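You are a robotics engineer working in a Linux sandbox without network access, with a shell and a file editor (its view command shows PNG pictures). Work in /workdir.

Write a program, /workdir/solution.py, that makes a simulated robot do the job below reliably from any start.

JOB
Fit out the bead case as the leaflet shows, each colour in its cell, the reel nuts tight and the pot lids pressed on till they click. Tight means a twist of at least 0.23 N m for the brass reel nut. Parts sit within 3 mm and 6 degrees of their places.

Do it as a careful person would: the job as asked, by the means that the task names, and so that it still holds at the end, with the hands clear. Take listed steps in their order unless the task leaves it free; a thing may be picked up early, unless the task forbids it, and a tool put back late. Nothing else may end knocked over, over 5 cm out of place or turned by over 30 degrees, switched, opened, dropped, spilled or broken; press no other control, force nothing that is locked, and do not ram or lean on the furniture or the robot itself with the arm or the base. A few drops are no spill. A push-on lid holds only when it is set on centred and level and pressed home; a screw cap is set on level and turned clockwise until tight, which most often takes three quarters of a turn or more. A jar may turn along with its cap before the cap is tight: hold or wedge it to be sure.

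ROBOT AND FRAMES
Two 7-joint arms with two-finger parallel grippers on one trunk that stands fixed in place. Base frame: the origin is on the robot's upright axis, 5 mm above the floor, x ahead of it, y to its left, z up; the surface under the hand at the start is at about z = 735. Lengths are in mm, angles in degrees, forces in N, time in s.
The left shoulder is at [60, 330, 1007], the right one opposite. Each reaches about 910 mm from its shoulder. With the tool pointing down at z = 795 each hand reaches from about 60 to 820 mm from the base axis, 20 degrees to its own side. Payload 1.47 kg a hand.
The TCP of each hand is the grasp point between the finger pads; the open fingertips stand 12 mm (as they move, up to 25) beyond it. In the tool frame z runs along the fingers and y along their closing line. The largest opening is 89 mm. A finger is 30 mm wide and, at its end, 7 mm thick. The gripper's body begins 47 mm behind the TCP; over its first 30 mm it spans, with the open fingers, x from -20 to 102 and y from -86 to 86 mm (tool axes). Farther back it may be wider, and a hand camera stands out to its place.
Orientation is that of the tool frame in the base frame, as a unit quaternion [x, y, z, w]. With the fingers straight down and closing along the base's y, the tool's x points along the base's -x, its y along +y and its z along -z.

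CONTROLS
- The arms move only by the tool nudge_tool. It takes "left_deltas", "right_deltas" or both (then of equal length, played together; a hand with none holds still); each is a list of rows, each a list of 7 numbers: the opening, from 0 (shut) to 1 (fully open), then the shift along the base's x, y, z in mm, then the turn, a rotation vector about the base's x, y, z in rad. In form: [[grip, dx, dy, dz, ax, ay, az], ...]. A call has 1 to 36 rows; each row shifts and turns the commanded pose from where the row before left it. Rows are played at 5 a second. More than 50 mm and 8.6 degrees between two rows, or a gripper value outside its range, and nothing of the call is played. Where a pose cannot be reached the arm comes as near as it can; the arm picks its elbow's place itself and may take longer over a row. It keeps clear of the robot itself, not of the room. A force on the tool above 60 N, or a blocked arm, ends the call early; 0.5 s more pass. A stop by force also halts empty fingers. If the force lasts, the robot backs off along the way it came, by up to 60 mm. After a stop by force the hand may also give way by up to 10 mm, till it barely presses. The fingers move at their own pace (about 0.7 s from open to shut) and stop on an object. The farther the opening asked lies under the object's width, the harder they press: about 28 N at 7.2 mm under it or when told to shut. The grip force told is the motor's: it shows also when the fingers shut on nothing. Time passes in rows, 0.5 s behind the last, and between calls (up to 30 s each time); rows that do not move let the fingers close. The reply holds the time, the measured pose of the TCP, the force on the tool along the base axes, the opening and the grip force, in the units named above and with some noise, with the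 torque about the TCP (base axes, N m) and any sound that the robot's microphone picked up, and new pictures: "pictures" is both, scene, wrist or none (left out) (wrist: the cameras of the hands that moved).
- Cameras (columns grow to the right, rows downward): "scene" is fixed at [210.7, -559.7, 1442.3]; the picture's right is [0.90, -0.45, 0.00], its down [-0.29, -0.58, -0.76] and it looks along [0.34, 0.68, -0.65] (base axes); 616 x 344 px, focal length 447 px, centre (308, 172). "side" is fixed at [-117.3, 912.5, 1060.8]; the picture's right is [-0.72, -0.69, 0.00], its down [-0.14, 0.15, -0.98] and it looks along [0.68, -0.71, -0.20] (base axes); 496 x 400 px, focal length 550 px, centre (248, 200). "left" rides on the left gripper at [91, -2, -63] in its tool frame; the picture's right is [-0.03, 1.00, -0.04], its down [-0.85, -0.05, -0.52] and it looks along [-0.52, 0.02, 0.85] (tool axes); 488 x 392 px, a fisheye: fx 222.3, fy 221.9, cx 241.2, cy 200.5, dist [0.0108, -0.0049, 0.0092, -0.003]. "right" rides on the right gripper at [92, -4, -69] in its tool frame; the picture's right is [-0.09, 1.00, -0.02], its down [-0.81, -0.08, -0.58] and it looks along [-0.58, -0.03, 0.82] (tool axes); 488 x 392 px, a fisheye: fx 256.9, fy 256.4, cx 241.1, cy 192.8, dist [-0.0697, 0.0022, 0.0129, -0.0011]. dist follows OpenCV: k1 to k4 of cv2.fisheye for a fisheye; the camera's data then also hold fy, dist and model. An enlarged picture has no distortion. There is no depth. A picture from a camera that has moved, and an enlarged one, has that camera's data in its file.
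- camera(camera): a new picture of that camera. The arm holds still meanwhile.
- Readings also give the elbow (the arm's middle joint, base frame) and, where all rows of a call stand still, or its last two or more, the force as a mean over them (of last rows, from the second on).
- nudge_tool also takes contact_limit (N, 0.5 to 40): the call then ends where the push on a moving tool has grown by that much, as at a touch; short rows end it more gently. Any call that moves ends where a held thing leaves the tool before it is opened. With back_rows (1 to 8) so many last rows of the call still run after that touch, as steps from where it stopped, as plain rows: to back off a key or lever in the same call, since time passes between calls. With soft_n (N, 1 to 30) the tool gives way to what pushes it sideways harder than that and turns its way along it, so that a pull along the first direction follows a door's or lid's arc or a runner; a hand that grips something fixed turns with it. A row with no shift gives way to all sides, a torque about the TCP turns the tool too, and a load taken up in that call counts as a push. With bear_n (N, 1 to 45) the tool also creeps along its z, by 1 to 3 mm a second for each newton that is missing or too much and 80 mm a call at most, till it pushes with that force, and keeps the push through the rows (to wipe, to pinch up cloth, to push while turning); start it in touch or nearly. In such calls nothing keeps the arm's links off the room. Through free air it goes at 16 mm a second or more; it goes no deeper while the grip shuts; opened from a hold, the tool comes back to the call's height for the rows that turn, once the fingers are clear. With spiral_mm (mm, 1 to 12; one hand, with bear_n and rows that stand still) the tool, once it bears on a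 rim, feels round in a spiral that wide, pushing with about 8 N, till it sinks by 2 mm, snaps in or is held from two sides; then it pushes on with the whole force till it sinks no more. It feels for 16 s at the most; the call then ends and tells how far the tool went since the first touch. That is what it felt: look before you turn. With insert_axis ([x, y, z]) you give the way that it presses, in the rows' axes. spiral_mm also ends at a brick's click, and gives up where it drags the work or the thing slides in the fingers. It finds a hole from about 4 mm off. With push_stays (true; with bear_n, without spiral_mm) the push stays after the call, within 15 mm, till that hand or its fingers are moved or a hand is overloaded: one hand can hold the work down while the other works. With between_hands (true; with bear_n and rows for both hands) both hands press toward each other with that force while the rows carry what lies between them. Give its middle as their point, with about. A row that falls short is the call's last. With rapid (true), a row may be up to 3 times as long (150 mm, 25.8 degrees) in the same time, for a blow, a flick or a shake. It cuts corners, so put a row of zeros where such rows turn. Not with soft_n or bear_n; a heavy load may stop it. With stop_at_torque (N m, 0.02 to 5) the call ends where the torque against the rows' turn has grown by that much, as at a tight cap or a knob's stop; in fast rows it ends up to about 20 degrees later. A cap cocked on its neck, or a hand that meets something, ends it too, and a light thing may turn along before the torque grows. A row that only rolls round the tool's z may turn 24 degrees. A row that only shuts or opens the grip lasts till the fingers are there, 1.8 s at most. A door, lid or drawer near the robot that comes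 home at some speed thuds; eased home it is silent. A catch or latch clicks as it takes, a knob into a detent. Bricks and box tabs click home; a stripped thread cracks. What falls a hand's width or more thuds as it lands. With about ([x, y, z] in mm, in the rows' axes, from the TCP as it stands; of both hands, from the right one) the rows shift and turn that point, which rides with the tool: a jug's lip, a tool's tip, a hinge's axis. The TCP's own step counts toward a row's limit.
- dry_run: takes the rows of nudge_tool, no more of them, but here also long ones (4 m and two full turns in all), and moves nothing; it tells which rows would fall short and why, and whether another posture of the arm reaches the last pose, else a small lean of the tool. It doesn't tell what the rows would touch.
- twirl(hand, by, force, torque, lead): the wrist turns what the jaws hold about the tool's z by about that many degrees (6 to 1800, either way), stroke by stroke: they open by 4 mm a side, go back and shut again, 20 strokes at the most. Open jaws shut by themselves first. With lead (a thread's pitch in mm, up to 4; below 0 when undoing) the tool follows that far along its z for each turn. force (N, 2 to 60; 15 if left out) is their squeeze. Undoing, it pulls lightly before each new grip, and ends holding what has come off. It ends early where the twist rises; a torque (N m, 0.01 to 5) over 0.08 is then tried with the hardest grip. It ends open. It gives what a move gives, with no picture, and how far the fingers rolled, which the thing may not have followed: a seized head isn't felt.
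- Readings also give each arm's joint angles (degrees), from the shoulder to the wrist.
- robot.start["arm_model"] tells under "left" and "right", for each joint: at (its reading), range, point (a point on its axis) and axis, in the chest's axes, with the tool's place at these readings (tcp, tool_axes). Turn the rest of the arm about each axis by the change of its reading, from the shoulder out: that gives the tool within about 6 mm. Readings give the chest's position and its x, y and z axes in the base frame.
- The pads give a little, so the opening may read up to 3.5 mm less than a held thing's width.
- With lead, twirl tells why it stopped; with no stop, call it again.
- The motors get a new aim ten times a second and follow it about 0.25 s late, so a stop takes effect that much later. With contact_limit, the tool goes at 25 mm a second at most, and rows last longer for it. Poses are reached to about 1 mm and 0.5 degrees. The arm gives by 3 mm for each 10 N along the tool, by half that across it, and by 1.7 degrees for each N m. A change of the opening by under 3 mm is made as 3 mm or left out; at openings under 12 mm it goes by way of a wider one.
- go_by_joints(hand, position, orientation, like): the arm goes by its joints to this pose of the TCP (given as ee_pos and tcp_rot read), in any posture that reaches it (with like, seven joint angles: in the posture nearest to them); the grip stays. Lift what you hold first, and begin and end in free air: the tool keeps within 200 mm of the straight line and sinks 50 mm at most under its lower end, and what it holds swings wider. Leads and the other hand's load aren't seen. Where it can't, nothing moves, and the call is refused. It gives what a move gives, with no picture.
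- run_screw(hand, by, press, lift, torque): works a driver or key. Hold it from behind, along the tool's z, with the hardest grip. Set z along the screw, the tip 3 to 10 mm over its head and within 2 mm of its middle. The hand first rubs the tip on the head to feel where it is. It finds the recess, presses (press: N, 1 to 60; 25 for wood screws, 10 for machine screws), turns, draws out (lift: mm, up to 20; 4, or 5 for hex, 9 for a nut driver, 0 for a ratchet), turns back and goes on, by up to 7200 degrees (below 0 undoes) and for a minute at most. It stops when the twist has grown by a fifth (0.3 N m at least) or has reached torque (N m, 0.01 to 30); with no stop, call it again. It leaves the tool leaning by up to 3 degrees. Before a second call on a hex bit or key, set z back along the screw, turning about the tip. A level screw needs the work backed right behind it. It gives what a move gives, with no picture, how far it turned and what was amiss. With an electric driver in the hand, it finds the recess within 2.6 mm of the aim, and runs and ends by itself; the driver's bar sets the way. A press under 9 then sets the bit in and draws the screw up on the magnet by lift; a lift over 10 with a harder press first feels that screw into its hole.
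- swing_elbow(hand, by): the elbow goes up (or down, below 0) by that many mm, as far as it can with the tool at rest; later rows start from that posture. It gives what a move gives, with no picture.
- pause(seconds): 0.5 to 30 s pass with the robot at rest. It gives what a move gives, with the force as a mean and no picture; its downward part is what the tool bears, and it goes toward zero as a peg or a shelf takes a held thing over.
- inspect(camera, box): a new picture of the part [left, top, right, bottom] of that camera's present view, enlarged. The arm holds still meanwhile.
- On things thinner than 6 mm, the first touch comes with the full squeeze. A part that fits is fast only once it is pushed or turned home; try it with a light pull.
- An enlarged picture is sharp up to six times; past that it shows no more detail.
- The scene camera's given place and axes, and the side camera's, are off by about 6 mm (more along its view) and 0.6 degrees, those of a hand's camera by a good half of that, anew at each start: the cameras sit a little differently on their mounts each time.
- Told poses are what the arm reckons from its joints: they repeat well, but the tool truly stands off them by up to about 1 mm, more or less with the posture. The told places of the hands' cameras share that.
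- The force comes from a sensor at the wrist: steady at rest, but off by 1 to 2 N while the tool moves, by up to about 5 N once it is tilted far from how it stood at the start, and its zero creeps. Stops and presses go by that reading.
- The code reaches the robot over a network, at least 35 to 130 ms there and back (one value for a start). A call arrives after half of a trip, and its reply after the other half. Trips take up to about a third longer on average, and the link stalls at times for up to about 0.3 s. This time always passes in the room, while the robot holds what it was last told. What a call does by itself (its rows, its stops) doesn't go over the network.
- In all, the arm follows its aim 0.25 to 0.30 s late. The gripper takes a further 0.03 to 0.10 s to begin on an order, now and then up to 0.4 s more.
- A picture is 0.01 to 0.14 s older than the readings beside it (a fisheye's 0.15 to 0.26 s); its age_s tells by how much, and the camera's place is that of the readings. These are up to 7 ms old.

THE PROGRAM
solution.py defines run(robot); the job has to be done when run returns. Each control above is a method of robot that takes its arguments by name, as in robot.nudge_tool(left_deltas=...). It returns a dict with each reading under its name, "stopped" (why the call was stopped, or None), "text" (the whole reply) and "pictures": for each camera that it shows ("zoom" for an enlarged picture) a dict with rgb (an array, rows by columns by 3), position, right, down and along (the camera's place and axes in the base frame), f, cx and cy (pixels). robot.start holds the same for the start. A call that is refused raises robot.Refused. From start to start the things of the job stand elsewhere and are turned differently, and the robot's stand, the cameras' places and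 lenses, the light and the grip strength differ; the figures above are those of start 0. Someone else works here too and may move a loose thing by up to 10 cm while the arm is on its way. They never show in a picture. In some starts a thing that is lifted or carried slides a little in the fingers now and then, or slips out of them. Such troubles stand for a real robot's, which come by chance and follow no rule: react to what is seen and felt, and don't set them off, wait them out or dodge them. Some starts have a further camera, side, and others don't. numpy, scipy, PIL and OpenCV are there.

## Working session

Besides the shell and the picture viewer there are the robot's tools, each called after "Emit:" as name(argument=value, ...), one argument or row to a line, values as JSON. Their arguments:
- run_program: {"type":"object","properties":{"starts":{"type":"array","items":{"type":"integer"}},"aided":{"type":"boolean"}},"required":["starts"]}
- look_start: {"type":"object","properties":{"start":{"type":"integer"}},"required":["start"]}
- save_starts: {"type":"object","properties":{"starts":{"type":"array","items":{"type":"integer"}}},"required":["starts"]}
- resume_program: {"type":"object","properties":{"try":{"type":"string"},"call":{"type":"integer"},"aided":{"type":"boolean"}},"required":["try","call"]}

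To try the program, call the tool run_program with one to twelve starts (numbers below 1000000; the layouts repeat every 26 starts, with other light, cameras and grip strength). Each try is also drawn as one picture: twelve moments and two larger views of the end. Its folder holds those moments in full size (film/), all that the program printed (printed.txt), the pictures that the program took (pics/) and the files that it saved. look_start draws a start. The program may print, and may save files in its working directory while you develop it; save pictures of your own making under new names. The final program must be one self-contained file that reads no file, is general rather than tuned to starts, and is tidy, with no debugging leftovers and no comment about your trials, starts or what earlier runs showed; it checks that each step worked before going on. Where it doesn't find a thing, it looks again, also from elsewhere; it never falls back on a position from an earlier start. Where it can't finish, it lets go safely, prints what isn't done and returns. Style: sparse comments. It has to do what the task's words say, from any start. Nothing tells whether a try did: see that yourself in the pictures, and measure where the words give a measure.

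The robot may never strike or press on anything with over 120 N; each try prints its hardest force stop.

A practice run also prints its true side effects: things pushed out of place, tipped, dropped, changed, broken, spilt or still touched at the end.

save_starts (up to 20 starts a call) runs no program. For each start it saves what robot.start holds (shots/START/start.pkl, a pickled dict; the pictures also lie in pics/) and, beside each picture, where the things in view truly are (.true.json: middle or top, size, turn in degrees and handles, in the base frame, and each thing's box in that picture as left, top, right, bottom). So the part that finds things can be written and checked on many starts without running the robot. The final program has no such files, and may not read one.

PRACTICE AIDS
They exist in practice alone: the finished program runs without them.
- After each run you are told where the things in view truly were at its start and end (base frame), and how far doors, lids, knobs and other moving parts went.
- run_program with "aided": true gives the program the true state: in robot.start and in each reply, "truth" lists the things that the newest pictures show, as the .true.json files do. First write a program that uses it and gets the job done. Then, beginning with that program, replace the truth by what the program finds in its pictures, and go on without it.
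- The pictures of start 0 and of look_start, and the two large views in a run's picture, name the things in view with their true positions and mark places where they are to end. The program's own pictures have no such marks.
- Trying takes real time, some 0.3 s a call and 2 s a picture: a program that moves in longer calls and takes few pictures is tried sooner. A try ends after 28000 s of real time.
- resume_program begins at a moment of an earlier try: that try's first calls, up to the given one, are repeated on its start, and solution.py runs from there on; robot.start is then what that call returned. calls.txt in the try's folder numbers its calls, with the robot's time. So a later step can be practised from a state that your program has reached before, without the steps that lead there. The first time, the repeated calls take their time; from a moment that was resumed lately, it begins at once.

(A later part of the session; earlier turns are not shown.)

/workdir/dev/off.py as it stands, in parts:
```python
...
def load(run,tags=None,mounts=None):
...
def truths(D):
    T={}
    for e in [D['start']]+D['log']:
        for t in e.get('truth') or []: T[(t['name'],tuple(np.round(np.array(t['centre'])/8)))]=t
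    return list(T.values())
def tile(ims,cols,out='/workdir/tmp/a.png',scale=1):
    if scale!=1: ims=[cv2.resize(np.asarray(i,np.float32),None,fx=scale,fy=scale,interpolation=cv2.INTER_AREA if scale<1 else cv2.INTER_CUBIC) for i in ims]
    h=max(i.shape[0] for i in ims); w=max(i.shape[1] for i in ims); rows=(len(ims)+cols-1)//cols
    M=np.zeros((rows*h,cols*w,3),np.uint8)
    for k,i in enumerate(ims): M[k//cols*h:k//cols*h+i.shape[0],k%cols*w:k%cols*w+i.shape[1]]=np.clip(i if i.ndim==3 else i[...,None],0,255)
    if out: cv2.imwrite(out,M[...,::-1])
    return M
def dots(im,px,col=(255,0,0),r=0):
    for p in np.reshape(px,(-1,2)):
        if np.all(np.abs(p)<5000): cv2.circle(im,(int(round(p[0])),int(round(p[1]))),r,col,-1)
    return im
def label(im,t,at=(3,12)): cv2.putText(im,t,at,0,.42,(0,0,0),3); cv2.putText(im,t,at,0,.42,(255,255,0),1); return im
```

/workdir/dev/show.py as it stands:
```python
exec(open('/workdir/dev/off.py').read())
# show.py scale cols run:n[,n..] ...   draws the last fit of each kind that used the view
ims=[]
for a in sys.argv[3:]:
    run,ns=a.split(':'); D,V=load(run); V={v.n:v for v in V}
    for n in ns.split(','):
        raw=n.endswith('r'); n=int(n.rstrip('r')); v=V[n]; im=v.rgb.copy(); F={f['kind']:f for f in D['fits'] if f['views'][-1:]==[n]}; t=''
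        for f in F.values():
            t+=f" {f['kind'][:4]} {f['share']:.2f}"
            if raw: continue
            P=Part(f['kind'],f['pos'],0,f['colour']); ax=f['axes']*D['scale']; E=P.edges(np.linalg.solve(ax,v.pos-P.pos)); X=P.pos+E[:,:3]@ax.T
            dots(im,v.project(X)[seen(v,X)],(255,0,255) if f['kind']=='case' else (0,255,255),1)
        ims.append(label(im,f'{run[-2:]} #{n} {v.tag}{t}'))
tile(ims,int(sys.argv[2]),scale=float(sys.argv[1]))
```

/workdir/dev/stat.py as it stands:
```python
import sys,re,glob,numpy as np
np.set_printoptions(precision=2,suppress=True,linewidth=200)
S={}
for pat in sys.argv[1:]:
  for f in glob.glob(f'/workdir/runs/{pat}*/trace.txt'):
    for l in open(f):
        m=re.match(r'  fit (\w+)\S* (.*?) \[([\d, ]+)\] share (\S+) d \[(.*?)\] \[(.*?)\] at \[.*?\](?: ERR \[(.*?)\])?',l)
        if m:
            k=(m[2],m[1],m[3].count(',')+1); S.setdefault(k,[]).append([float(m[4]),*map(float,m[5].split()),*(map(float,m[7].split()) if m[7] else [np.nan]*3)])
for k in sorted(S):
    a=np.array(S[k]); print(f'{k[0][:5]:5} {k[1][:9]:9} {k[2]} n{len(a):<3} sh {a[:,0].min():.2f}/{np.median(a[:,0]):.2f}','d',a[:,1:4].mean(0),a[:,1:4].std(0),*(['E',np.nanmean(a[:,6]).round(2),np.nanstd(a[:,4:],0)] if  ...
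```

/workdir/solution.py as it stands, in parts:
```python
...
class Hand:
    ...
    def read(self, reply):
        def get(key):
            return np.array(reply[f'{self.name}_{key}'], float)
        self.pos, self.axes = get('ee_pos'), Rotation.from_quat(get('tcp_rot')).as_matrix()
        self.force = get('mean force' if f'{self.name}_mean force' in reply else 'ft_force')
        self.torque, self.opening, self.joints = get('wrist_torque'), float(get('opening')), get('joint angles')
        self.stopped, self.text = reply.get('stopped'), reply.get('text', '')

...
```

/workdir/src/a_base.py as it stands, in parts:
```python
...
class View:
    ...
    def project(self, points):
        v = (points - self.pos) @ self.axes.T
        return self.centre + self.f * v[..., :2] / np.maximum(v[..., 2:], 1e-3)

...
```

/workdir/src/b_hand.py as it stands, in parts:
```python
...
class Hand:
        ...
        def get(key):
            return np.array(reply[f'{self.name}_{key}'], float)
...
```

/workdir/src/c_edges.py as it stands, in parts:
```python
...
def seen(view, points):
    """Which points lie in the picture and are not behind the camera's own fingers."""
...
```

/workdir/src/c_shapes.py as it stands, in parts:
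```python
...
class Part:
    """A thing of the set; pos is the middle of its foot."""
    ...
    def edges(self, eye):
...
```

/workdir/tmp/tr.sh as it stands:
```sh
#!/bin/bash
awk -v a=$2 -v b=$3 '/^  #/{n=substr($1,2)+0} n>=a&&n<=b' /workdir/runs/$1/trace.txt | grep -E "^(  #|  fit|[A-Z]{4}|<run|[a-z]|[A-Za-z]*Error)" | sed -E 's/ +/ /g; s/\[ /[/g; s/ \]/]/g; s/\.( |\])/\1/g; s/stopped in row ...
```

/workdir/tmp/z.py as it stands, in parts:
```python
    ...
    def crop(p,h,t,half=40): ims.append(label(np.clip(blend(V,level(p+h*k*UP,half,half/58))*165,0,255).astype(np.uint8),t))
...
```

View /workdir/start0/pics/000_scene.png

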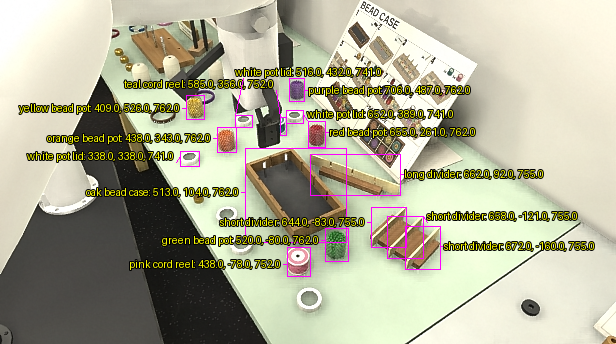

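```bash
cd /workdir; ls runs | tr '\n' ' '; ls runs/022_start26 runs/022_start26/film; cat dev/off.py; cat dev/dims.py; cat dev/t3.py; python dev/stat.py 022
```

```text
002_start0 004_start0 005_start0 005_start26 006_start26 007_start26 008_start26 009_start26 010_start26 011_start26 012_start26 013_start26 014_start26 015_start26 016_start26 017_start26 020_start27 020_start29 021_start26 021_start28 021_start30 021_start31 021_start32 021_start33 021_start34 021_start35 021_start36 021_start37 021_start53 021_start55 022_start26 022_start28 022_start37 runs/022_start26:
calls.txt
film
film.png
log.pkl
pics
printed.txt
solution.py
trace.txt

runs/022_start26/film:
00_0s.png
01_34s.png
02_77s.png
03_151s.png
04_220s.png
05_308s.png
06_383s.png
07_531s.png
08_740s.png
09_912s.png
10_1067s.png
11_1213s.png
import glob,pickle,sys,os,time
for _f in sorted(glob.glob('/workdir/src/*.py')): exec(compile(open(_f).read(),_f,'exec'))
np.set_printoptions(precision=2, suppress=True, linewidth=200)
class FH: pass
def load(run,tags=None,mounts=None):
    if not run.startswith('/'): run='/workdir/runs/'+run
    D=pickle.load(open(run+'/log.pkl','rb')); F=sorted(glob.glob(run+'/pics/*_zoom.png'),key=lambda f:int(os.path.basename(f).split('_')[0]))[-len(D['log']):]
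    assert len(F)==len(D['log']),(len(F),len(D['log']))
    V=[]
    for e,f in zip(D['log'],F):
        if tags and not any(e['tag'].startswith(t) for t in tags): continue
        h=None
        if 'p' in e:
            h=FH(); h.pos=np.array(e['p']); h.axes=Rotation.from_quat(e['quat']).as_matrix(); h.opening=e['o']; h.name=e['hand']; h.tint=(D.get('tints') or {}).get(e['hand']); h.mount=(mounts or D.get('mounts') or {}).get(e['hand'],np.zeros(6))
        v=View(dict(e['pic'],rgb=cv2.imread(f)[...,::-1].copy()),h); v.tag=e['tag']; v.n=e['n']; v.e=e; v.file=f; V.append(v)
    return D,V
def truths(D):
    T={}
    for e in [D['start']]+D['log']:
        for t in e.get('truth') or []: T[(t['name'],tuple(np.round(np.array(t['centre'])/8)))]=t
    return list(T.values())
def tile(ims,cols,out='/workdir/tmp/a.png',scale=1):
    if scale!=1: ims=[cv2.resize(np.asarray(i,np.float32),None,fx=scale,fy=scale,interpolation=cv2.INTER_AREA if scale<1 else cv2.INTER_CUBIC) for i in ims]
    h=max(i.shape[0] for i in ims); w=max(i.shape[1] for i in ims); rows=(len(ims)+cols-1)//cols
    M=np.zeros((rows*h,cols*w,3),np.uint8)
    for k,i in enumerate(ims): M[k//cols*h:k//cols*h+i.shape[0],k%cols*w:k%cols*w+i.shape[1]]=np.clip(i if i.ndim==3 else i[...,None],0,255)
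    if out: cv2.imwrite(out,M[...,::-1])
    return M
def dots(im,px,col=(255,0,0),r=0):
    for p in np.reshape(px,(-1,2)):
        if np.all(np.abs(p)<5000): cv2.circle(im,(int(round(p[0])),int(round(p[1]))),r,col,-1)
    return im
def label(im,t,at=(3,12)): cv2.putText(im,t,at,0,.42,(0,0,0),3); cv2.putText(im,t,at,0,.42,(255,255,0),1); return im
exec(open('/workdir/dev/off.py').read())
from scipy.optimize import least_squares
def groups(kind,eye,P):
    # list of (edges at nominal, dE/dparam builder)
    if kind=='reel': return lambda q:np.vstack([hoop(q[0],q[2],-LIGHT),hoop(q[1],q[2],LIGHT)]),[12.7,20,33.3]
    if kind=='lid': return lambda q:np.vstack([hoop(q[0],q[2],LIGHT),hoop(q[1],q[2],-LIGHT)]),[16,22.3,10.8]
    r,lo,hi={'nut':(11,0,11.5),'pot':(20,3,43)}[kind]; E=P.edges(eye) if kind=='pot' else barrel(eye,r,lo,hi,-YELLOW); hi0=E[:,2].max(); lo0=E[:,2].min(); r0=norm(E[0,:2])
    def f(q):
        F=E.copy(); F[:,:2]*=q[0]/r0; F[:,2]=q[1]+(E[:,2]-lo0)/(hi0-lo0)*(q[2]-q[1]); return F
    return f,[r0,lo0,hi0]
for run in sys.argv[1:]:
    D,V=load(run); V={v.n:v for v in V}; k=D['scale']; z0=[f for f in D['fits'] if f['who'].startswith('pick')][0]['case'][0][2]
    print(run[-2:],end=' ')
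    for kind in ('reel','nut','lid','pot'):
        F=[f for f in D['fits'] if f['kind']==kind and f['who'].startswith('pick') and len(f['views'])==2]
        if not F: continue
        x=np.r_[groups(kind,np.array([90,0,100.]),Part(kind,[0,0,0],0,[1,0,0]))[1],np.zeros(2*len(F))]
        for it in range(3):
            M=[]
            for i,f in enumerate(F):
                p=np.r_[f['pos'][:2],z0]
                for n in f['views']:
                    v=V[n]; g,_=groups(kind,(v.pos-p)/k,Part(kind,p,0,f['colour'])); ok,px,nr,_=match_edges(v,g(x[:3]),p+np.r_[x[3+2*i:5+2*i],0],np.eye(3)*k,1.5)
                    M.append((i,p,v,g,ok,px,nr*norm(v.pos-p)/v.f))
            res=lambda x:np.concatenate([((v.project(p+np.r_[x[3+2*i:5+2*i],0]+k*g(x[:3])[:,:3])-px)*nr).sum(1)[ok] for i,p,v,g,ok,px,nr in M])
            x=least_squares(res,x,loss='cauchy',f_scale=.5 if kind=='pot' else .15).x
        print(kind,len(F),x[:3],round(np.median(abs(res(x))),2),end=' | ')
    print()
exec(open('/workdir/dev/off.py').read())
class R: pass
for s in map(int,sys.argv[1:]):
    D,V=load(f'021_start{s}',['survey','case']); r=R(); r.start=D['start']; t0=time.time()
    job=Job(r); H={h.name:h for h in job.hands}
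    for v in V: v.hand=H[v.hand.name]
    O=[v for v in V if v.tag=='survey']; b=Bench(O); b.calibrate(V,job.hands); P=triangulate(O); b.leaflet=Leaflet(O,P,b.level)
    b.calibrate(V,job.hands,[b.level]*2); b.take_stock(O); b.note_strange(P); pl=Planner(b,job.hands); steps=list_steps(b.leaflet)
    t=[t for t in truths(D) if 'case' in t['name']][0]
    print(s,len(b.loose),round(wrap(bearing(b.case.axes[:,0])-t['yaw']),1),round(b.post_score(V,1)/b.post_score(V,-1),1),len(b.strange),round(time.time()-t0),end=': ')
    while steps:
        part=pl.part_for(steps); h,lean,hd,taker=pl.plan(part,steps[0],[]); b.remove(part)
        print(part.kind[:2]+h.name[0].upper()+str(lean or '')+('>' if taker else ' '),end='')
        if taker: b.loose.append(pl.resting_places(h,part,lean,taker)[0][1])
        else: b.settle(pl.goal(part,steps.pop(0)))
    print(round(time.time()-t0),flush=True)
case  find_case 1 n77  sh 0.13/0.74 d [-0.07  0.02 -0.01] [0.9  0.46 0.33] E -0.65 [0.56 0.57 0.44]
case  find_case 2 n39  sh 0.42/0.67 d [-0.03 -0.05  0.03] [0.2  0.17 0.16] E -0.6 [0.54 0.55 0.44]
case  find_case 3 n1   sh 0.76/0.76 d [0.33 0.66 0.38] [0. 0. 0.] E -0.11 [0. 0. 0.]
case  line_up   1 n39  sh 0.47/0.67 d [-0.08 -0.12  0.09] [0.3  0.28 0.28] E -0.53 [0.59 0.5  0.49]
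lid   inspect_s 1 n8   sh 0.70/0.76 d [-0.72 -0.23 -0.14] [0.36 0.74 0.08] E 0.15 [0.38 0.19 0.48]
lid   pick      1 n12  sh 0.60/0.88 d [ 0.11  0.14 -0.2 ] [0.35 0.28 0.25] E -0.51 [0.73 0.4  0.38]
lid   pick      2 n6   sh 0.72/0.82 d [-0.24  0.13 -0.49] [0.18 0.14 0.39] E -0.79 [0.45 0.32 0.18]
lid   see_load  1 n12  sh 0.32/0.38 d [-0.06  0.25 -0.  ] [0.43 0.3  0.01] E -1.1 [0.51 0.55 0.52]
long  inspect_s 1 n3   sh 0.76/0.83 d [-0.02 -0.01 -0.29] [0.08 0.04 0.29] E -1.18 [0.72 1.05 0.43]
long  pick      1 n10  sh 0.66/0.78 d [-0.05 -0.1   0.19] [0.26 0.31 0.25] E -0.59 [0.4  0.51 0.48]
long  pick      2 n5   sh 0.78/0.78 d [ 0.01 -0.05  0.25] [0.05 0.07 0.08] E -0.53 [0.4  0.48 0.39]
long  see_load  1 n12  sh 0.61/0.76 d [-0.    0.04  0.  ] [0.   0.26 0.  ] E -0.34 [0.56 0.58 0.58]
nut   inspect_s 1 n4   sh 0.52/0.62 d [-0.04  0.02 -0.91] [0.05 0.03 0.12]
nut   pick      1 n10  sh 0.64/0.69 d [-0.27  0.09 -0.55] [0.59 0.61 0.59]
nut   pick      2 n5   sh 0.56/0.69 d [-0.33  0.07 -0.53] [0.28 0.19 0.39]
nut   see_load  1 n9   sh 0.38/0.53 d [-0.23  0.36 -0.01] [0.36 0.48 0.  ]
pot   inspect_s 1 n12  sh 0.20/0.28 d [-0.12  0.07  0.  ] [0.62 0.57 0.  ] E -0.8 [0.64 0.77 0.31]
pot   pick      1 n25  sh 0.00/0.26 d [ 0.49  0.2  -0.04] [0.86 0.57 0.28] E -0.21 [0.48 0.87 0.28]
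pot   pick      2 n12  sh 0.18/0.28 d [0.11 0.02 0.26] [0.18 0.23 0.25] E 0.08 [0.37 1.03 0.25]
pot   see_load  1 n24  sh 0.19/0.27 d [-0.29  0.14 -0.  ] [0.45 0.32 0.01] E -0.14 [0.49 0.89 0.4 ]
reel  inspect_s 1 n4   sh 0.20/0.52 d [ 0.23  0.07 -1.01] [0.42 0.38 0.85] E -9.34 [ 0.82  0.73 13.28]
reel  pick      1 n12  sh 0.43/0.58 d [-0.46 -0.1  -0.95] [1.35 0.59 0.94] E -0.86 [1.   1.15 0.97]
reel  pick      2 n6   sh 0.44/0.48 d [-0.53 -0.11 -0.76] [0.19 0.3  0.23] E -0.68 [0.57 0.96 0.26]
reel  see_load  1 n14  sh 0.44/0.65 d [-0.14  0.05 -0.01] [0.25 0.26 0.01] E -1.23 [0.91 1.1  0.51]
short inspect_s 1 n6   sh 0.81/0.93 d [ 0.01  0.07 -0.11] [0.21 0.07 0.2 ] E -0.22 [0.3  0.47 0.32]
short pick      1 n18  sh 0.56/0.81 d [-0.05  0.19  0.22] [0.74 0.47 0.4 ] E -0.15 [0.65 0.44 0.35]
short pick      2 n9   sh 0.60/0.84 d [ 0.06 -0.02  0.32] [0.06 0.04 0.4 ] E -0.05 [0.62 0.44 0.31]
short see_load  1 n18  sh 0.48/0.71 d [0.33 0.04 0.  ] [0.53 0.25 0.  ] E -0.03 [1.15 0.62 0.54]
```

```bash
cd /workdir; grep -E "STEP|TROUBLE" runs/022_start26/trace.txt | tr '\n' ';'; echo; grep -E "fit see_load" runs/022_start26/trace.txt | awk '{print $3,$4,$5}' | tr '\n' ';'; cat runs/022_start26/printed.txt | head -30
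```

```text
STEP long divider 73;TROUBLE the long divider does not go in;STEP long divider 97;STEP short divider 1 115;TROUBLE the short divider does not go in;STEP short divider 1 139;STEP short divider 2 157;STEP short divider 3 175;STEP reel in back cell 4 193;STEP reel in front cell 4 213;STEP nut in back cell 4 231;STEP nut in front cell 4 334;STEP pot in back cell 3 452;STEP pot in back cell 2 470;STEP pot in back cell 1 488;TROUBLE the pot is not where it was;STEP pot in back cell 1 529;STEP pot in front cell 3 548;STEP pot in front cell 2 566;STEP pot in front cell 1 584;STEP lid in back cell 3 602;STEP lid in back cell 2 635;STEP lid in back cell 1 668;STEP lid in front cell 3 700;STEP lid in front cell 2 733;TROUBLE the lid has shifted in the fingers;
long divider [85];long divider [87];long divider [92];long divider [107];long divider [109];short divider [127];short divider [129];short divider [134];short divider [149];short divider [151];short divider [167];short divider [169];short divider [185];short divider [187];reel [205] share;reel [207] share;reel [223] share;reel [225] share;nut [241] share;nut [243] share;nut [344] share;nut [359] share;nut [361] share;pot [462] share;pot [464] share;pot [480] share;pot [482] share;pot [540] share;pot [542] share;pot [558] share;pot [560] share;pot [576] share;pot [578] share;pot [594] share;pot [596] share;lid [612] share;lid [614] share;lid [645] share;lid [647] share;lid [678] share;lid [680] share;lid [710] share;lid [712] share;lid [743] share;lid [745] share;90 long divider the long divider does not go in
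132 short divider 1 the short divider does not go in
490 pot in back cell 1 the pot is not where it was
743 lid in front cell 2 the lid has shifted in the fingers
left 2 t 1213.3
```

```bash
cd /workdir; python dev/show.py 0.55 3 022_start26:151,207,243,464,614,743r; python -c "
import cv2;print(cv2.imread('/workdir/tmp/a.png').shape)"
```

```text
(536, 804, 3)
```

View /workdir/tmp/a.png

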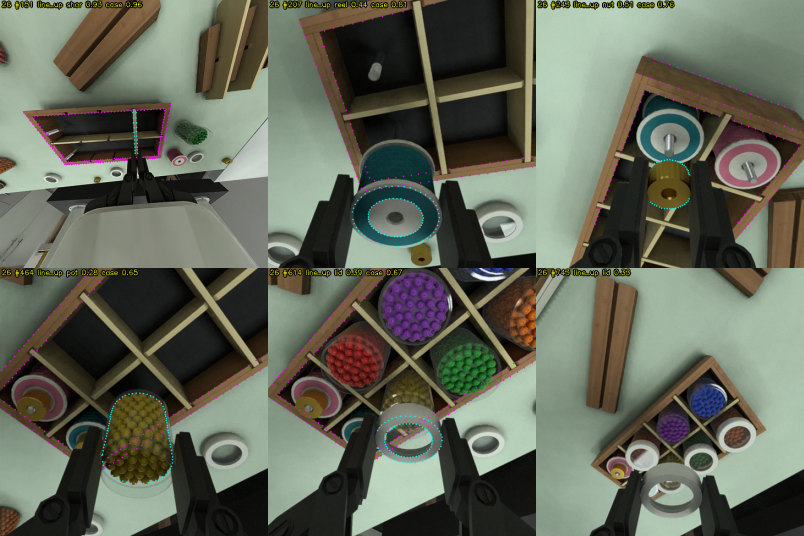

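```bash
cd /workdir; grep -l twirl dev/*.py runs/*/solution.py; grep -h -i -A1 "twirl" runs/*/printed.txt | cut -c1-330 | head -20; python - <<'P'
exec(open('/workdir/dev/off.py').read())
for s in (26,53,28,55,30,31,32,33,34,35,36,37):
    D=pickle.load(open(f'runs/021_start{s}/log.pkl','rb')); t=[t for t in truths(D) if 'case' in t['name']][0]; print(s,t['centre'],t['yaw'],end=' | ')
P
tmp/tr.sh 022_start37 100 200 230 | tail -12
```

```text
dev/e10.py
dev/e14.py
dev/e4.py
dev/e5.py
runs/007_start26/solution.py
runs/008_start26/solution.py
runs/013_start26/solution.py
runs/017_start26/solution.py
twirl t 127.2 [472.7 145.2 850.1] [ 0.34 -0.11 -0.34] F [-0.1 -0.1  0.4] T [ 0.02 -0.02  0.  ] o 0.0 22.7 q7 -118 the jaws are shut, and hold nothing ['fingers rolled: 0.0', 'strokes: 0', 'stopped: the jaws are shut, and hold nothing']
[{'name': 'oak bead case', 'centre': [513.0, 104.0, 762.0], 'size': [240.0, 127.0, 54.0], 'yaw': 93.0, 'tilt': 0, 'foot_top_z': [735.0, 789.0]}]
twirl t 129.3 [472.7 145.2 850.1] [ 0.34 -0.11 -0.34] F [-0.1 -0.1  0.3] T [ 0.02 -0.01  0.  ] o 0.0 22.7 q7 -118 the jaws are shut, and hold nothing ['fingers rolled: 0.0', 'strokes: 0', 'stopped: the jaws are shut, and hold nothing']
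[{'name': 'oak bead case', 'centre': [513.0, 104.0, 762.0], 'size': [240.0, 127.0, 54.0], 'yaw': 93.0, 'tilt': 0, 'foot_top_z': [735.0, 789.0]}]
twirl t 131.4 [472.7 145.2 850.1] [ 0.34 -0.11 -0.34] F [-0.2 -0.1  0.4] T [ 0.01 -0.04  0.01] o 0.0 23.0 q7 -118 the jaws are shut, and hold nothing ['fingers rolled: 0.0', 'strokes: 0', 'stopped: the jaws are shut, and hold nothing']
[{'name': 'oak bead case', 'centre': [513.0, 104.0, 762.0], 'size': [240.0, 127.0, 54.0], 'yaw': 93.0, 'tilt': 0, 'foot_top_z': [735.0, 789.0]}]
--
twirl t 139.7 [533.5 190.9 817.2] [-110.11   -0.32    0.06] F [0.  0.  0.2] T [0. 0. 0.] o 0.0 22.8 q7 -13 the grip shut on nothing ['fingers rolled: 110.0', 'strokes: 2', 'stopped: the grip shut on nothing']
[('oak bead case', [513.0, 104.0, 762.0], 94.0, 0), ('long divider', [514.0, 104.0, 757.0], -86.0, 0), ('short divider', [510.0, 160.0, 757.0], -177.0, 0), ('short divider', [514.0, 104.0, 774.0], -176.0, 12)]
twirl t 141.8 [533.5 190.9 817.2] [-110.11   -0.32    0.06] F [0.  0.1 0.2] T [-0.01  0.01  0.  ] o 0.0 22.7 q7 -13 the jaws are shut, and hold nothing ['fingers rolled: 0.0', 'strokes: 0', 'stopped: the jaws are shut, and hold nothing']
[('oak bead case', [513.0, 104.0, 762.0], 94.0, 0), ('long divider', [514.0, 104.0, 757.0], -86.0, 0), ('short divider', [510.0, 160.0, 757.0], -177.0, 0), ('short divider', [514.0, 104.0, 774.0], -176.0, 12)]
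twirl t 143.9 [533.5 190.9 817.2] [-110.11   -0.32    0.06] F [0.  0.  0.1] T [0. 0. 0.] o 0.0 23.4 q7 -13 the jaws are shut, and hold nothing ['fingers rolled: 0.0', 'strokes: 0', 'stopped: the jaws are shut, and hold nothing']
[('oak bead case', [513.0, 104.0, 762.0], 94.0, 0), ('long divider', [514.0, 104.0, 757.0], -86.0, 0), ('short divider', [510.0, 160.0, 757.0], -177.0, 0), ('short divider', [514.0, 104.0, 774.0], -176.0, 12)]
--
twirl t 166.8 [537.8 191.8 810.7] [-120.41   -0.14   -0.21] F [-0.2 -0.2  0. ] T [ 0.02 -0.03  0.  ] o 34.4 0.0 q7 -6  ['fingers rolled: 360.0', 'strokes: 4']
[('oak bead case', [514.0, 105.0, 762.0], 93.0, 0), ('long divider', [514.0, 105.0, 757.0], -87.0, 0), ('short divider', [511.0, 161.0, 757.0], -177.0, 0), ('short divider', [514.0, 105.0, 774.0], -177.0, 12)]
twirl t 194.8 [537.  191.2 809.5] [-120.25   -0.34   -0.33] F [-0.2  0.1  0.4] T [-0.02 -0.03  0.  ] o 34.4 0.0 q7 -7  ['fingers rolled: 360.0', 'strokes: 4']
[('oak bead case', [514.0, 105.0, 762.0], 93.0, 0), ('long divider', [514.0, 105.0, 757.0], -87.0, 0), ('short divider', [511.0, 161.0, 757.0], -177.0, 0), ('short divider', [514.0, 105.0, 774.0], -177.0, 12)]
twirl t 222.2 [536.9 191.6 808.2] [-120.92   -0.46   -0.13] F [0.  0.2 0.2] T [-0.04  0.   -0.01] o 34.4 0.1 q7 -7  ['fingers rolled: 360.0', 'strokes: 4']
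[('oak bead case', [513.0, 105.0, 762.0], 94.0, 0), ('long divider', [513.0, 105.0, 757.0], -87.0, 0), ('short divider', [510.0, 161.0, 757.0], -177.0, 0), ('short divider', [514.0, 105.0, 774.0], -176.0, 12)]
26 [513.0, 104.0, 762.0] 93.0 | 53 [568.0, 140.0, 769.0] -61.0 | 28 [508.0, 30.0, 775.0] -81.0 | 55 [527.0, -192.0, 760.0] -118.0 | 30 [501.0, -44.0, 761.0] -100.0 | 31 [600.0, -57.0, 770.0] -99.0 | 32 [581.0, -71.0, 765.0] -120.0 | 33 [611.0, -85.0, 761.0] -104.0 | 34 [651.0, 4.0, 757.0] -89.0 | 35 [523.0, -18.0, 771.0] -101.0 | 36 [602.0, 157.0, 767.0] -96.0 | 37 [527.0, 81.0, 776.0] -99.0 |  #120 t239 R go<pick [665.1 -113.1 814.3] [6.8 0.1] F [-0.2 0.3 0.1] T 0.01 o 16.7
 fit pick short divider [121] share 0.88 d [0.03 -0.09 0.94] [0 0 0.06] at [693.2 -109.55 755.58] ERR [-1.8 0.45 0.58]
 fit pick short divider [119, 121] share 0.92 d [0.03 -0.03 0.89] [0 0 0.03] at [693.2 -109.5 755.53] ERR [-1.8 0.5 0.53]
 #122 t240 R go<pick [665.3 -113.1 812.6] [6.8 0.1] F [0.2 0.1 0.1] T 0.0 o 16.7
 #123 t242 R feel<pick [665.7 -113.3 795.1] [6.8 0.1] F [-0.1 -0.3 0.1] T 0.0 o 16.7
 #124 t243 R rest<jaws<pick [665.7 -113.3 795.3] [6.8 0.1] F [-0.1 -0.3 0.5] T 0.0 o 4.1
 #125 t245 R pick [665.4 -112.8 839.8] [6.8 0.1] F [-0.1 -0.3 -0.3] T 0.0 o 4.1
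 #126 t246 R go<travel<line_up [665.9 -113.1 922.4] [6.8 0.2] F [0 -0.2 0.1] T 0.0 o 0.0 stopped in row 5 (right hand): the held thing left the tool
TROUBLE the right hand was stopped on its way
 #127 t250 R go<travel<set_down [532 -399.8 900.2] [0 0] F [-0.1 0.1 0.1] T 0.0 o 0.0
<run_path>.Trouble: the right hand was stopped on its way
<run_path>.Lost: the short divider has slipped out of the fingers
```

```bash
cd /workdir; cat dev/e14.py; grep -v "^\[(" runs/017_start26/printed.txt | cut -c1-220 | tail -14; cat dev/e13.py;  grep -v "^\[(" runs/016_start26/printed.txt | cut -c1-130 | tail -16
```

```text
def st(R,T,tag=''):
    R.zoom(T,25,tag); print([(t['name'],t['centre'],t['yaw']) for t in LOG[-1]['truth'] if 'case' in t['name'] or 'pink' in t['name'] or 'nut' in t['name']])
def main(robot):
    R=H(robot,'right')
    T=np.array([536.9,190.4,789.2])
    g=34/88.8
    a=np.radians(23.5)
    R.jaws(34)
    R.rows([[g,0,0,0,0,0,a]]*9+[[g,0,0,0,0,0,0]]); R.show('back'); st(R,T,'a')
    R.jaws(0); R.show('shut')
    for i in range(24):
        R.rows([[0,0,0,0,0,0,-np.radians(1.5)]]); R.show('step')
    R.jaws(34)
    r=R.read(robot.twirl(hand='right',by=90,force=60,torque=0.35,lead=1.0)); print(r['text'][-900:]); st(R,T,'a')
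    r=R.read(robot.twirl(hand='right',by=90,force=60,torque=0.25,lead=1.0)); print(r['text'][-500:]); st(R,T,'a')
    r=R.read(robot.twirl(hand='right',by=90,force=60,torque=0.2,lead=1.0)); print(r['text'][-500:]); st(R,T,'a')
5]
right_tcp_rot: [-0.626, 0.78, -0.002, -0.004]
right_ft_force: [-0.1, -0.1, -0.1]
right_mean force: [-0.15, 0.02, -0.03]
right_wrist_torque: [0.02, -0.01, -0.01]
right_opening: 34.1
right_grip_force: 0.0
right_joint angles: [53.9, 63.8, -14.6, 46.6, 13.6, 71.4, 145.3]
right_elbow: [238.9, -106.9, 1091.1]
chest position: [0.1, -0.1, 1007.0]
chest axes: [[1.0, 0.0, 0.0], [0.0, 1.0, 0.0], [0.0, 0.0, 1.0]]
fingers rolled: 21.0
strokes: 2
stopped: the twist at the wrist rose to the torque asked for
def st(R,T,tag=''):
    R.zoom(T,25,tag); print([(t['name'],t['centre'],t['yaw']) for t in LOG[-1]['truth'] if 'case' in t['name'] or 'pink' in t['name'] or 'nut' in t['name']])
def main(robot):
    R=H(robot,'right')
    T=np.array([536.9,190.4,789.2])
    g=34/88.8
    a=np.radians(23.5)
    R.jaws(34)
    R.rows([[g,0,0,0,0,0,a]]*11+[[g,0,0,0,0,0,0]]); R.show('back'); st(R,T,'a')
    R.jaws(0)
    for lim in [.1,.15,.2,.25,.3,.35,.4]:
        if R.q[6]>110:
            R.jaws(34); st(R,T,'a')
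            R.rows([[g,0,0,0,0,0,a]]*11+[[g,0,0,0,0,0,0]]); R.show('back'); R.jaws(0)
        print('LIM',lim)
        r=R.rows([[0,0,0,0,0,0,-np.radians(3)]]*20,stop_at_torque=lim); R.show('turn'); print(r['stopped'])
        st(R,T,'n')
stopped in row 3 (right hand): the torque grew by the amount asked; the commanded pose is now the measured one
LIM 0.2
turn t 288.9 [536.5 192.3 802.7] [-6.54 -0.58 -0.08] F [0.3 0.4 0.1] T [-0.02  0.   -0.06] o 22.0 28.1 q7 -116 stopped in row 3 (r
stopped in row 3 (right hand): the torque grew by the amount asked; the commanded pose is now the measured one
LIM 0.25
turn t 289.9 [536.5 192.2 802.7] [-8.15 -0.69 -0.07] F [-0.1  0.   0. ] T [ 0.03 -0.03 -0.03] o 22.0 27.7 q7 -115 stopped in row 3
stopped in row 3 (right hand): the torque grew by the amount asked; the commanded pose is now the measured one
LIM 0.3
turn t 295.8 [536.4 192.4 802.5] [-67.41  -0.38  -0.16] F [-0.3  0.4  0.1] T [ 0.   -0.05  0.21] o 22.0 27.7 q7 -58  []
None
LIM 0.35
turn t 300.4 [536.7 192.  802.3] [-127.28   -0.41   -0.2 ] F [-0.1  0.3  0.2] T [-0.03 -0.02  0.19] o 22.0 28.0 q7 -2  []
None
LIM 0.4
turn t 305.0 [536.5 191.9 802.3] [172.43  -0.47  -0.2 ] F [-0.4 -0.1  0.2] T [-0.01  0.    0.19] o 22.0 28.0 q7 54  []
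None
```

```bash
cd /workdir; grep "^step" runs/017_start26/printed.txt | sed -E 's/.*T \[.* ([-0-9.]+) *\] o ([0-9.]+) ([0-9.]+).*/\1:\3/' | tr '\n' ' '; grep -E "^(fingers rolled|strokes|stopped)" runs/017_start26/printed.txt; grep "^\[(" runs/017_start26/printed.txt | cut -c1-150; tmp/tr.sh 022_start26 243 262 170; echo; tmp/tr.sh 022_start26 322 334 170
```

```text
0.24:28.1 0.18:28.1 0.18:27.9 0.19:27.8 0.16:27.9 0.16:28.3 0.12:28.3 0.12:27.4 0.1:27.8 0.09:27.7 0.08:27.5 0.06:27.6 0.03:28.1 -0.04:27.8 0.03:27.7 0.08:27.9 0.13:27.8 0.18:28.0 0.2:27.2 0.23:27.5 0.24:27.6 0.19:27.9 0.21:28.0 0.19:27.6 fingers rolled: 90.0
strokes: 2
fingers rolled: 90.0
strokes: 2
fingers rolled: 21.0
strokes: 2
stopped: the twist at the wrist rose to the torque asked for
[('oak bead case', [513.0, 106.0, 762.0], 93.0), ('pink cord reel', [536.0, 193.0, 759.0], 19.0)]
[('oak bead case', [508.0, 107.0, 762.0], 90.0), ('pink cord reel', [536.0, 192.0, 759.0], 15.0)]
[('oak bead case', [450.0, 172.0, 762.0], 31.0), ('pink cord reel', [537.0, 192.0, 759.0], -44.0)]
[('oak bead case', [448.0, 180.0, 762.0], 26.0), ('pink cord reel', [537.0, 192.0, 759.0], -49.0)]
 #244 t440 L go<line_up [479.9 187.8 829.1] [111.3 -0.1] F [0.2 -0.1 -0.3] T 0.0 o 22.3
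 #245 t442 L go<start_nut [480.6 187.8 819.8] [111.3 -0.1] F [0 0 -0.1] T 0.01 o 22.3
 #246 t444 L feel<start_nut [480.2 187.7 815.5] [111.3 -0.1] F [-0.1 -0.4 -0.4] T 0.0 o 22.3 TOUCH7
 #247 t445 L start_nut [480.2 187.6 818.9] [111.2 -0.1] F [0.3 0 -0.2] T 0.0 o 22.3
 #248 t446 L go<start_nut [481.2 188.5 819.7] [111.3 -0.1] F [0.2 0 -0.2] T 0.0 o 22.3
 #249 t448 L feel<start_nut [481.2 188.8 816.4] [111.3 -0.1] F [0 0.1 0.4] T 0.0 o 22.3 TOUCH6
 #250 t449 L start_nut [480.9 188.8 819.7] [111.2 -0.1] F [0.1 -0.1 -0.4] T 0.01 o 22.3
 #251 t450 L go<start_nut [480.2 188.1 819.6] [111.3 -0.1] F [0 0.1 -0.3] T 0.0 o 22.3
 #252 t452 L feel<start_nut [480.2 188 816.1] [111.3 -0.1] F [-0.2 -0.5 0.5] T 0.0 o 22.3 TOUCH6
 #253 t453 L start_nut [480.2 188.3 819.5] [111.2 -0.1] F [-0.2 0 -0.3] T 0.0 o 22.3
 #254 t454 L go<start_nut [479.5 189.1 819.4] [111.3 -0.1] F [0.1 0.1 -0.2] T 0.0 o 22.3
 #255 t456 L feel<start_nut [479.7 189.2 816.4] [111.3 -0.1] F [0.1 0.1 0.5] T 0.0 o 22.3 TOUCH5
 #256 t456 L start_nut [479.7 189.5 819.7] [111.2 -0.2] F [0 -0.2 -0.1] T 0.0 o 22.3
 #257 t458 L go<start_nut [478.2 188.2 819.6] [111.3 -0.1] F [0 -0.1 0] T 0.0 o 22.3
 #258 t459 L feel<start_nut [478.7 188.2 816.2] [111.3 -0.1] F [0.2 -0.2 0.4] T 0.0 o 22.3 TOUCH5
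 #259 t460 L start_nut [478.5 188.4 819.8] [111.3 -0.2] F [0.1 0 -0.4] T 0.01 o 22.3
 #260 t461 L go<start_nut [479.4 187.4 819.5] [111.3 -0.1] F [0.1 -0.1 -0.2] T 0.0 o 22.3
 #261 t464 L feel<start_nut [479.4 186.9 809.6] [111.2 -0.1] F [-0.8 0 0.4] T 0.0 o 22.3 TOUCH11
 #262 t465 L screw [479.4 186.9 809.6] [111.2 -0.2] F [1.1 -1.6 2] T 0.01 o 22.3

 #322 t570 L roll<screw [477.8 187.8 802.3] [117.5 -0.1] F [0.3 -0.3 0.4] T 0.0 o 32.9
 #323 t572 L go<screw [479.3 186.5 804.4] [119.1 0.4] F [0 -0.3 0.3] T 0.0 o 32.9
 #324 t573 L rest<jaws<screw [479.2 186.4 804.3] [119.6 0.5] F [-0.2 -0.2 0.5] T 0.0 o 22.0
 #325 t574 L screw [479.1 186.4 804.2] [119.6 0.2] F [-1.2 -0.4 10.1] T -0.02 o 22.0
 #326 t578 L roll<screw [477 187.6 801.7] [-9.8 -0.1] F [-0.3 -0.5 0.5] T -0.07 o 21.7 stopped in row 18 (left hand): the torque grew by the amount asked
 #327 t579 L roll<tighten<screw [477.1 187.7 801.7] [-15.2 0] F [0.1 -0.9 0.2] T 0.22 o 22.0
 #328 t580 L roll<tighten<screw [477.1 187.8 801.7] [-21.6 0] F [-0.3 -0.2 0.3] T 0.14 o 22.3
 #329 t581 L roll<tighten<screw [477.1 187.8 801.6] [-27.5 0] F [-0.2 -0.1 0.5] T 0.07 o 22.3
 #330 t582 L tighten<screw [477.1 187.8 801.6] [-27.7 0] F [0.1 -0.2 0.4] T -0.03 o 22.3
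 #331 t583 L rest<jaws<let_go [477.1 187.8 801.6] [-27.7 0] F [0.1 -0.3 0.4] T 0.0 o 27.6
 #332 t584 L let_go [477.2 188.3 836.9] [-27.5 0] F [0.3 0.1 0.3] T -0.01 o 27.6
 #333 t586 L go<inspect_seat [479.9 187.4 856.9] [-27.7 0] F [-0.1 -0.4 0.4] T 0.0 o 69.8
 fit find_case<inspect_seat case [334] share 0.96 d [1.3 0.57 -0.16] [0 0 0.37] at [511.85 105.32 734.3] ERR [0.85 1.32 -0.7]
 fit inspect_seat nut [334] share 0.52 d [-0.04 -0.01 -0.84] [0 0 0] at [478.3 188.15 773.65]
STEP nut in front cell 4 334
```

```bash
cd /workdir; for r in 002_start0 004_start0 005_start0 005_start26 006_start26; do echo $r; grep -oE " o [0-9.]+ [0-9.]+" runs/$r/printed.txt | awk '$3>5' | head -5 | tr '\n' ';'; done; head -c 600 runs/022_start28/calls.txt; echo; grep -n "STEP" runs/022_start28/trace.txt | tr '\n' ';'; grep -E "tighten" runs/022_start28/trace.txt | cut -c1-160
```

```text
002_start0
004_start0
 o 0.0 22.9;005_start0
005_start26
006_start26
1 3.5 s go_by_joints
2 7.0 s go_by_joints
3 9.6 s nudge_tool
4 9.6 s inspect
5 9.7 s inspect
6 12.1 s nudge_tool
7 12.1 s inspect
8 12.2 s inspect
9 14.6 s nudge_tool
10 14.6 s inspect
11 14.7 s inspect
12 17.2 s nudge_tool
13 17.3 s inspect
14 17.3 s inspect
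15 19.7 s nudge_tool
16 19.8 s inspect
17 19.8 s inspect
18 22.2 s nudge_tool
19 22.2 s inspect
20 22.3 s inspect
21 24.5 s go_by_joints
22 27.1 s nudge_tool
23 27.3 s inspect
24 27.4 s inspect
25 29.8 s nudge_tool
26 29.8 s inspect
27 29.8 s inspect
28 32.2 s nudge_tool
29 32.3 s inspect
30 32.3 s inspect
31 34.9 s nudge_tool
32 35.0 s i
40:STEP long divider 73;70:STEP long divider 97;94:STEP short divider 1 115;120:STEP short divider 2 135;144:STEP short divider 3 153;168:STEP reel in back cell 4 171;196:STEP reel in back cell 4 193;220:STEP reel in front cell 4 211;248:STEP reel in front cell 4 233;273:STEP nut in back cell 4 251;354:STEP nut in front cell 4 325;427:STEP pot in back cell 3 392;453:STEP pot in back cell 2 412;477:STEP pot in back cell 1 430;501:STEP pot in front cell 3 448;525:STEP pot in front cell 2 466;549:STEP pot in front cell 1 484;573:STEP lid in back cell 3 502;  #318 t570 R roll<tighten<screw [550.1 -56.2 822.2] [-106.8    0.3] F [0.6 1.8 0.9] T 0.15 o 23.2 q [  7  24 -16 146]
  #319 t572 R roll<tighten<screw [550.3 -56.7 822.1] [-113.1    0.3] F [0.1 0.2 1.2] T 0.1 o 23.2 q [  8  23 -15 152]
  #320 t572 R roll<tighten<screw [550.3 -56.5 822.1] [-119.     0.3] F [0.4 1.1 0.8] T 0.1 o 23.2 q [  9  22 -14 157]
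  #321 t574 R tighten<screw<put_in [550.5 -56.4 822.8] [-119.1    0.4] F [-1.2  0.6  0.6] T 0.14 o 23.2 q [  9  21 -14 157]
  #385 t684 R roll<tighten<screw [489.8 -48.3 818.5] [-94.5  -0. ] F [-2.  -0.3  1.9] T 0.18 o 23.2 q [ 48 -16   7 122]
  #386 t685 R roll<tighten<screw [490.1 -48.8 818.5] [-100.7   -0. ] F [-2.8  0.4  1.3] T 0.09 o 23.7 q [ 49 -16   8 127]
  #387 t686 R roll<tighten<screw [490.  -49.3 818.5] [-106.8   -0.3] F [-0.4  0.3  1. ] T 0.13 o 23.7 q [ 50 -17   9 133]
  #388 t686 R tighten<screw<put_in [490.3 -49.2 818.5] [-106.8   -0.2] F [-1.8 -0.8  1.1] T 0.08 o 23.7 q [ 50 -17   9 133]
```

```bash
cd /workdir; cat > dev/crop.py <<'P'
exec(open('/workdir/dev/off.py').read())
# crop.py size cols kind run:n,..   crops round the fitted part; refits with the present model
ims=[]; S=int(sys.argv[1])
for a in sys.argv[3:]:
    run,ns=a.split(':'); D,V=load(run); V={v.n:v for v in V}
    for n in ns.split(','):
        raw=n.endswith('r'); n=int(n.rstrip('r')); v=V[n]; f=[f for f in D['fits'] if f['views'][-1:]==[n] and f['kind']!='case'][-1]
        P=Part(f['kind'],f['pos'],0,f['colour']); ax=f['axes']*D['scale']; E=P.edges(np.linalg.solve(ax,v.pos-P.pos)); X=P.pos+E[:,:3]@ax.T; px=v.project(X)[seen(v,X)]
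        c=(px.min(0)+px.max(0))/2; h=np.ptp(px,axis=0).max()*float(os.environ.get('M',.7)); k=S/(2*h)
        im=cv2.warpAffine(v.rgb,np.array([[k,0,S/2-k*c[0]],[0,k,S/2-k*c[1]]]),(S,S),flags=cv2.INTER_CUBIC); im=np.clip(im*1.35,0,255).astype(np.uint8)
        if not raw: dots(im,(px-c)*k+S/2,(255,0,0),1)
        ims.append(label(im,f"{run[-2:]} #{n} {v.tag} {f['share']:.2f}"))
tile(ims,int(sys.argv[2]))
P
grep -E "fit (pick|inspect_seat).* (lid|nut|reel) " runs/022_start26/trace.txt | awk '{print $3,$4,$5}' | head -24| tr '\n' ';'; M=.75 python dev/crop.py 250 4 022_start26:606,614,622,745,235,243,197,207
```

```text
reel [197] share;reel [199] share;reel [197, 199];reel [213] share;reel [215] share;reel [217] share;reel [215, 217];reel [231] share;nut [233] share;nut [235] share;nut [233, 235];nut [334] share;nut [336] share;nut [338] share;nut [336, 338];nut [351] share;nut [353] share;nut [351, 353];nut [452] share;lid [604] share;lid [606] share;lid [604, 606];lid [620] share;lid [635] share;Traceback (most recent call last):
  File "/workdir/dev/crop.py", line 7, in <module>
    raw=n.endswith('r'); n=int(n.rstrip('r')); v=V[n]; f=[f for f in D['fits'] if f['views'][-1:]==[n] and f['kind']!='case'][-1]
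                                                 ~^^^
KeyError: 622
```

```bash
cd /workdir; M=.75 python dev/crop.py 250 4 022_start26:606,614,620,745,235,243,199,207
```

```text
(no output)
```

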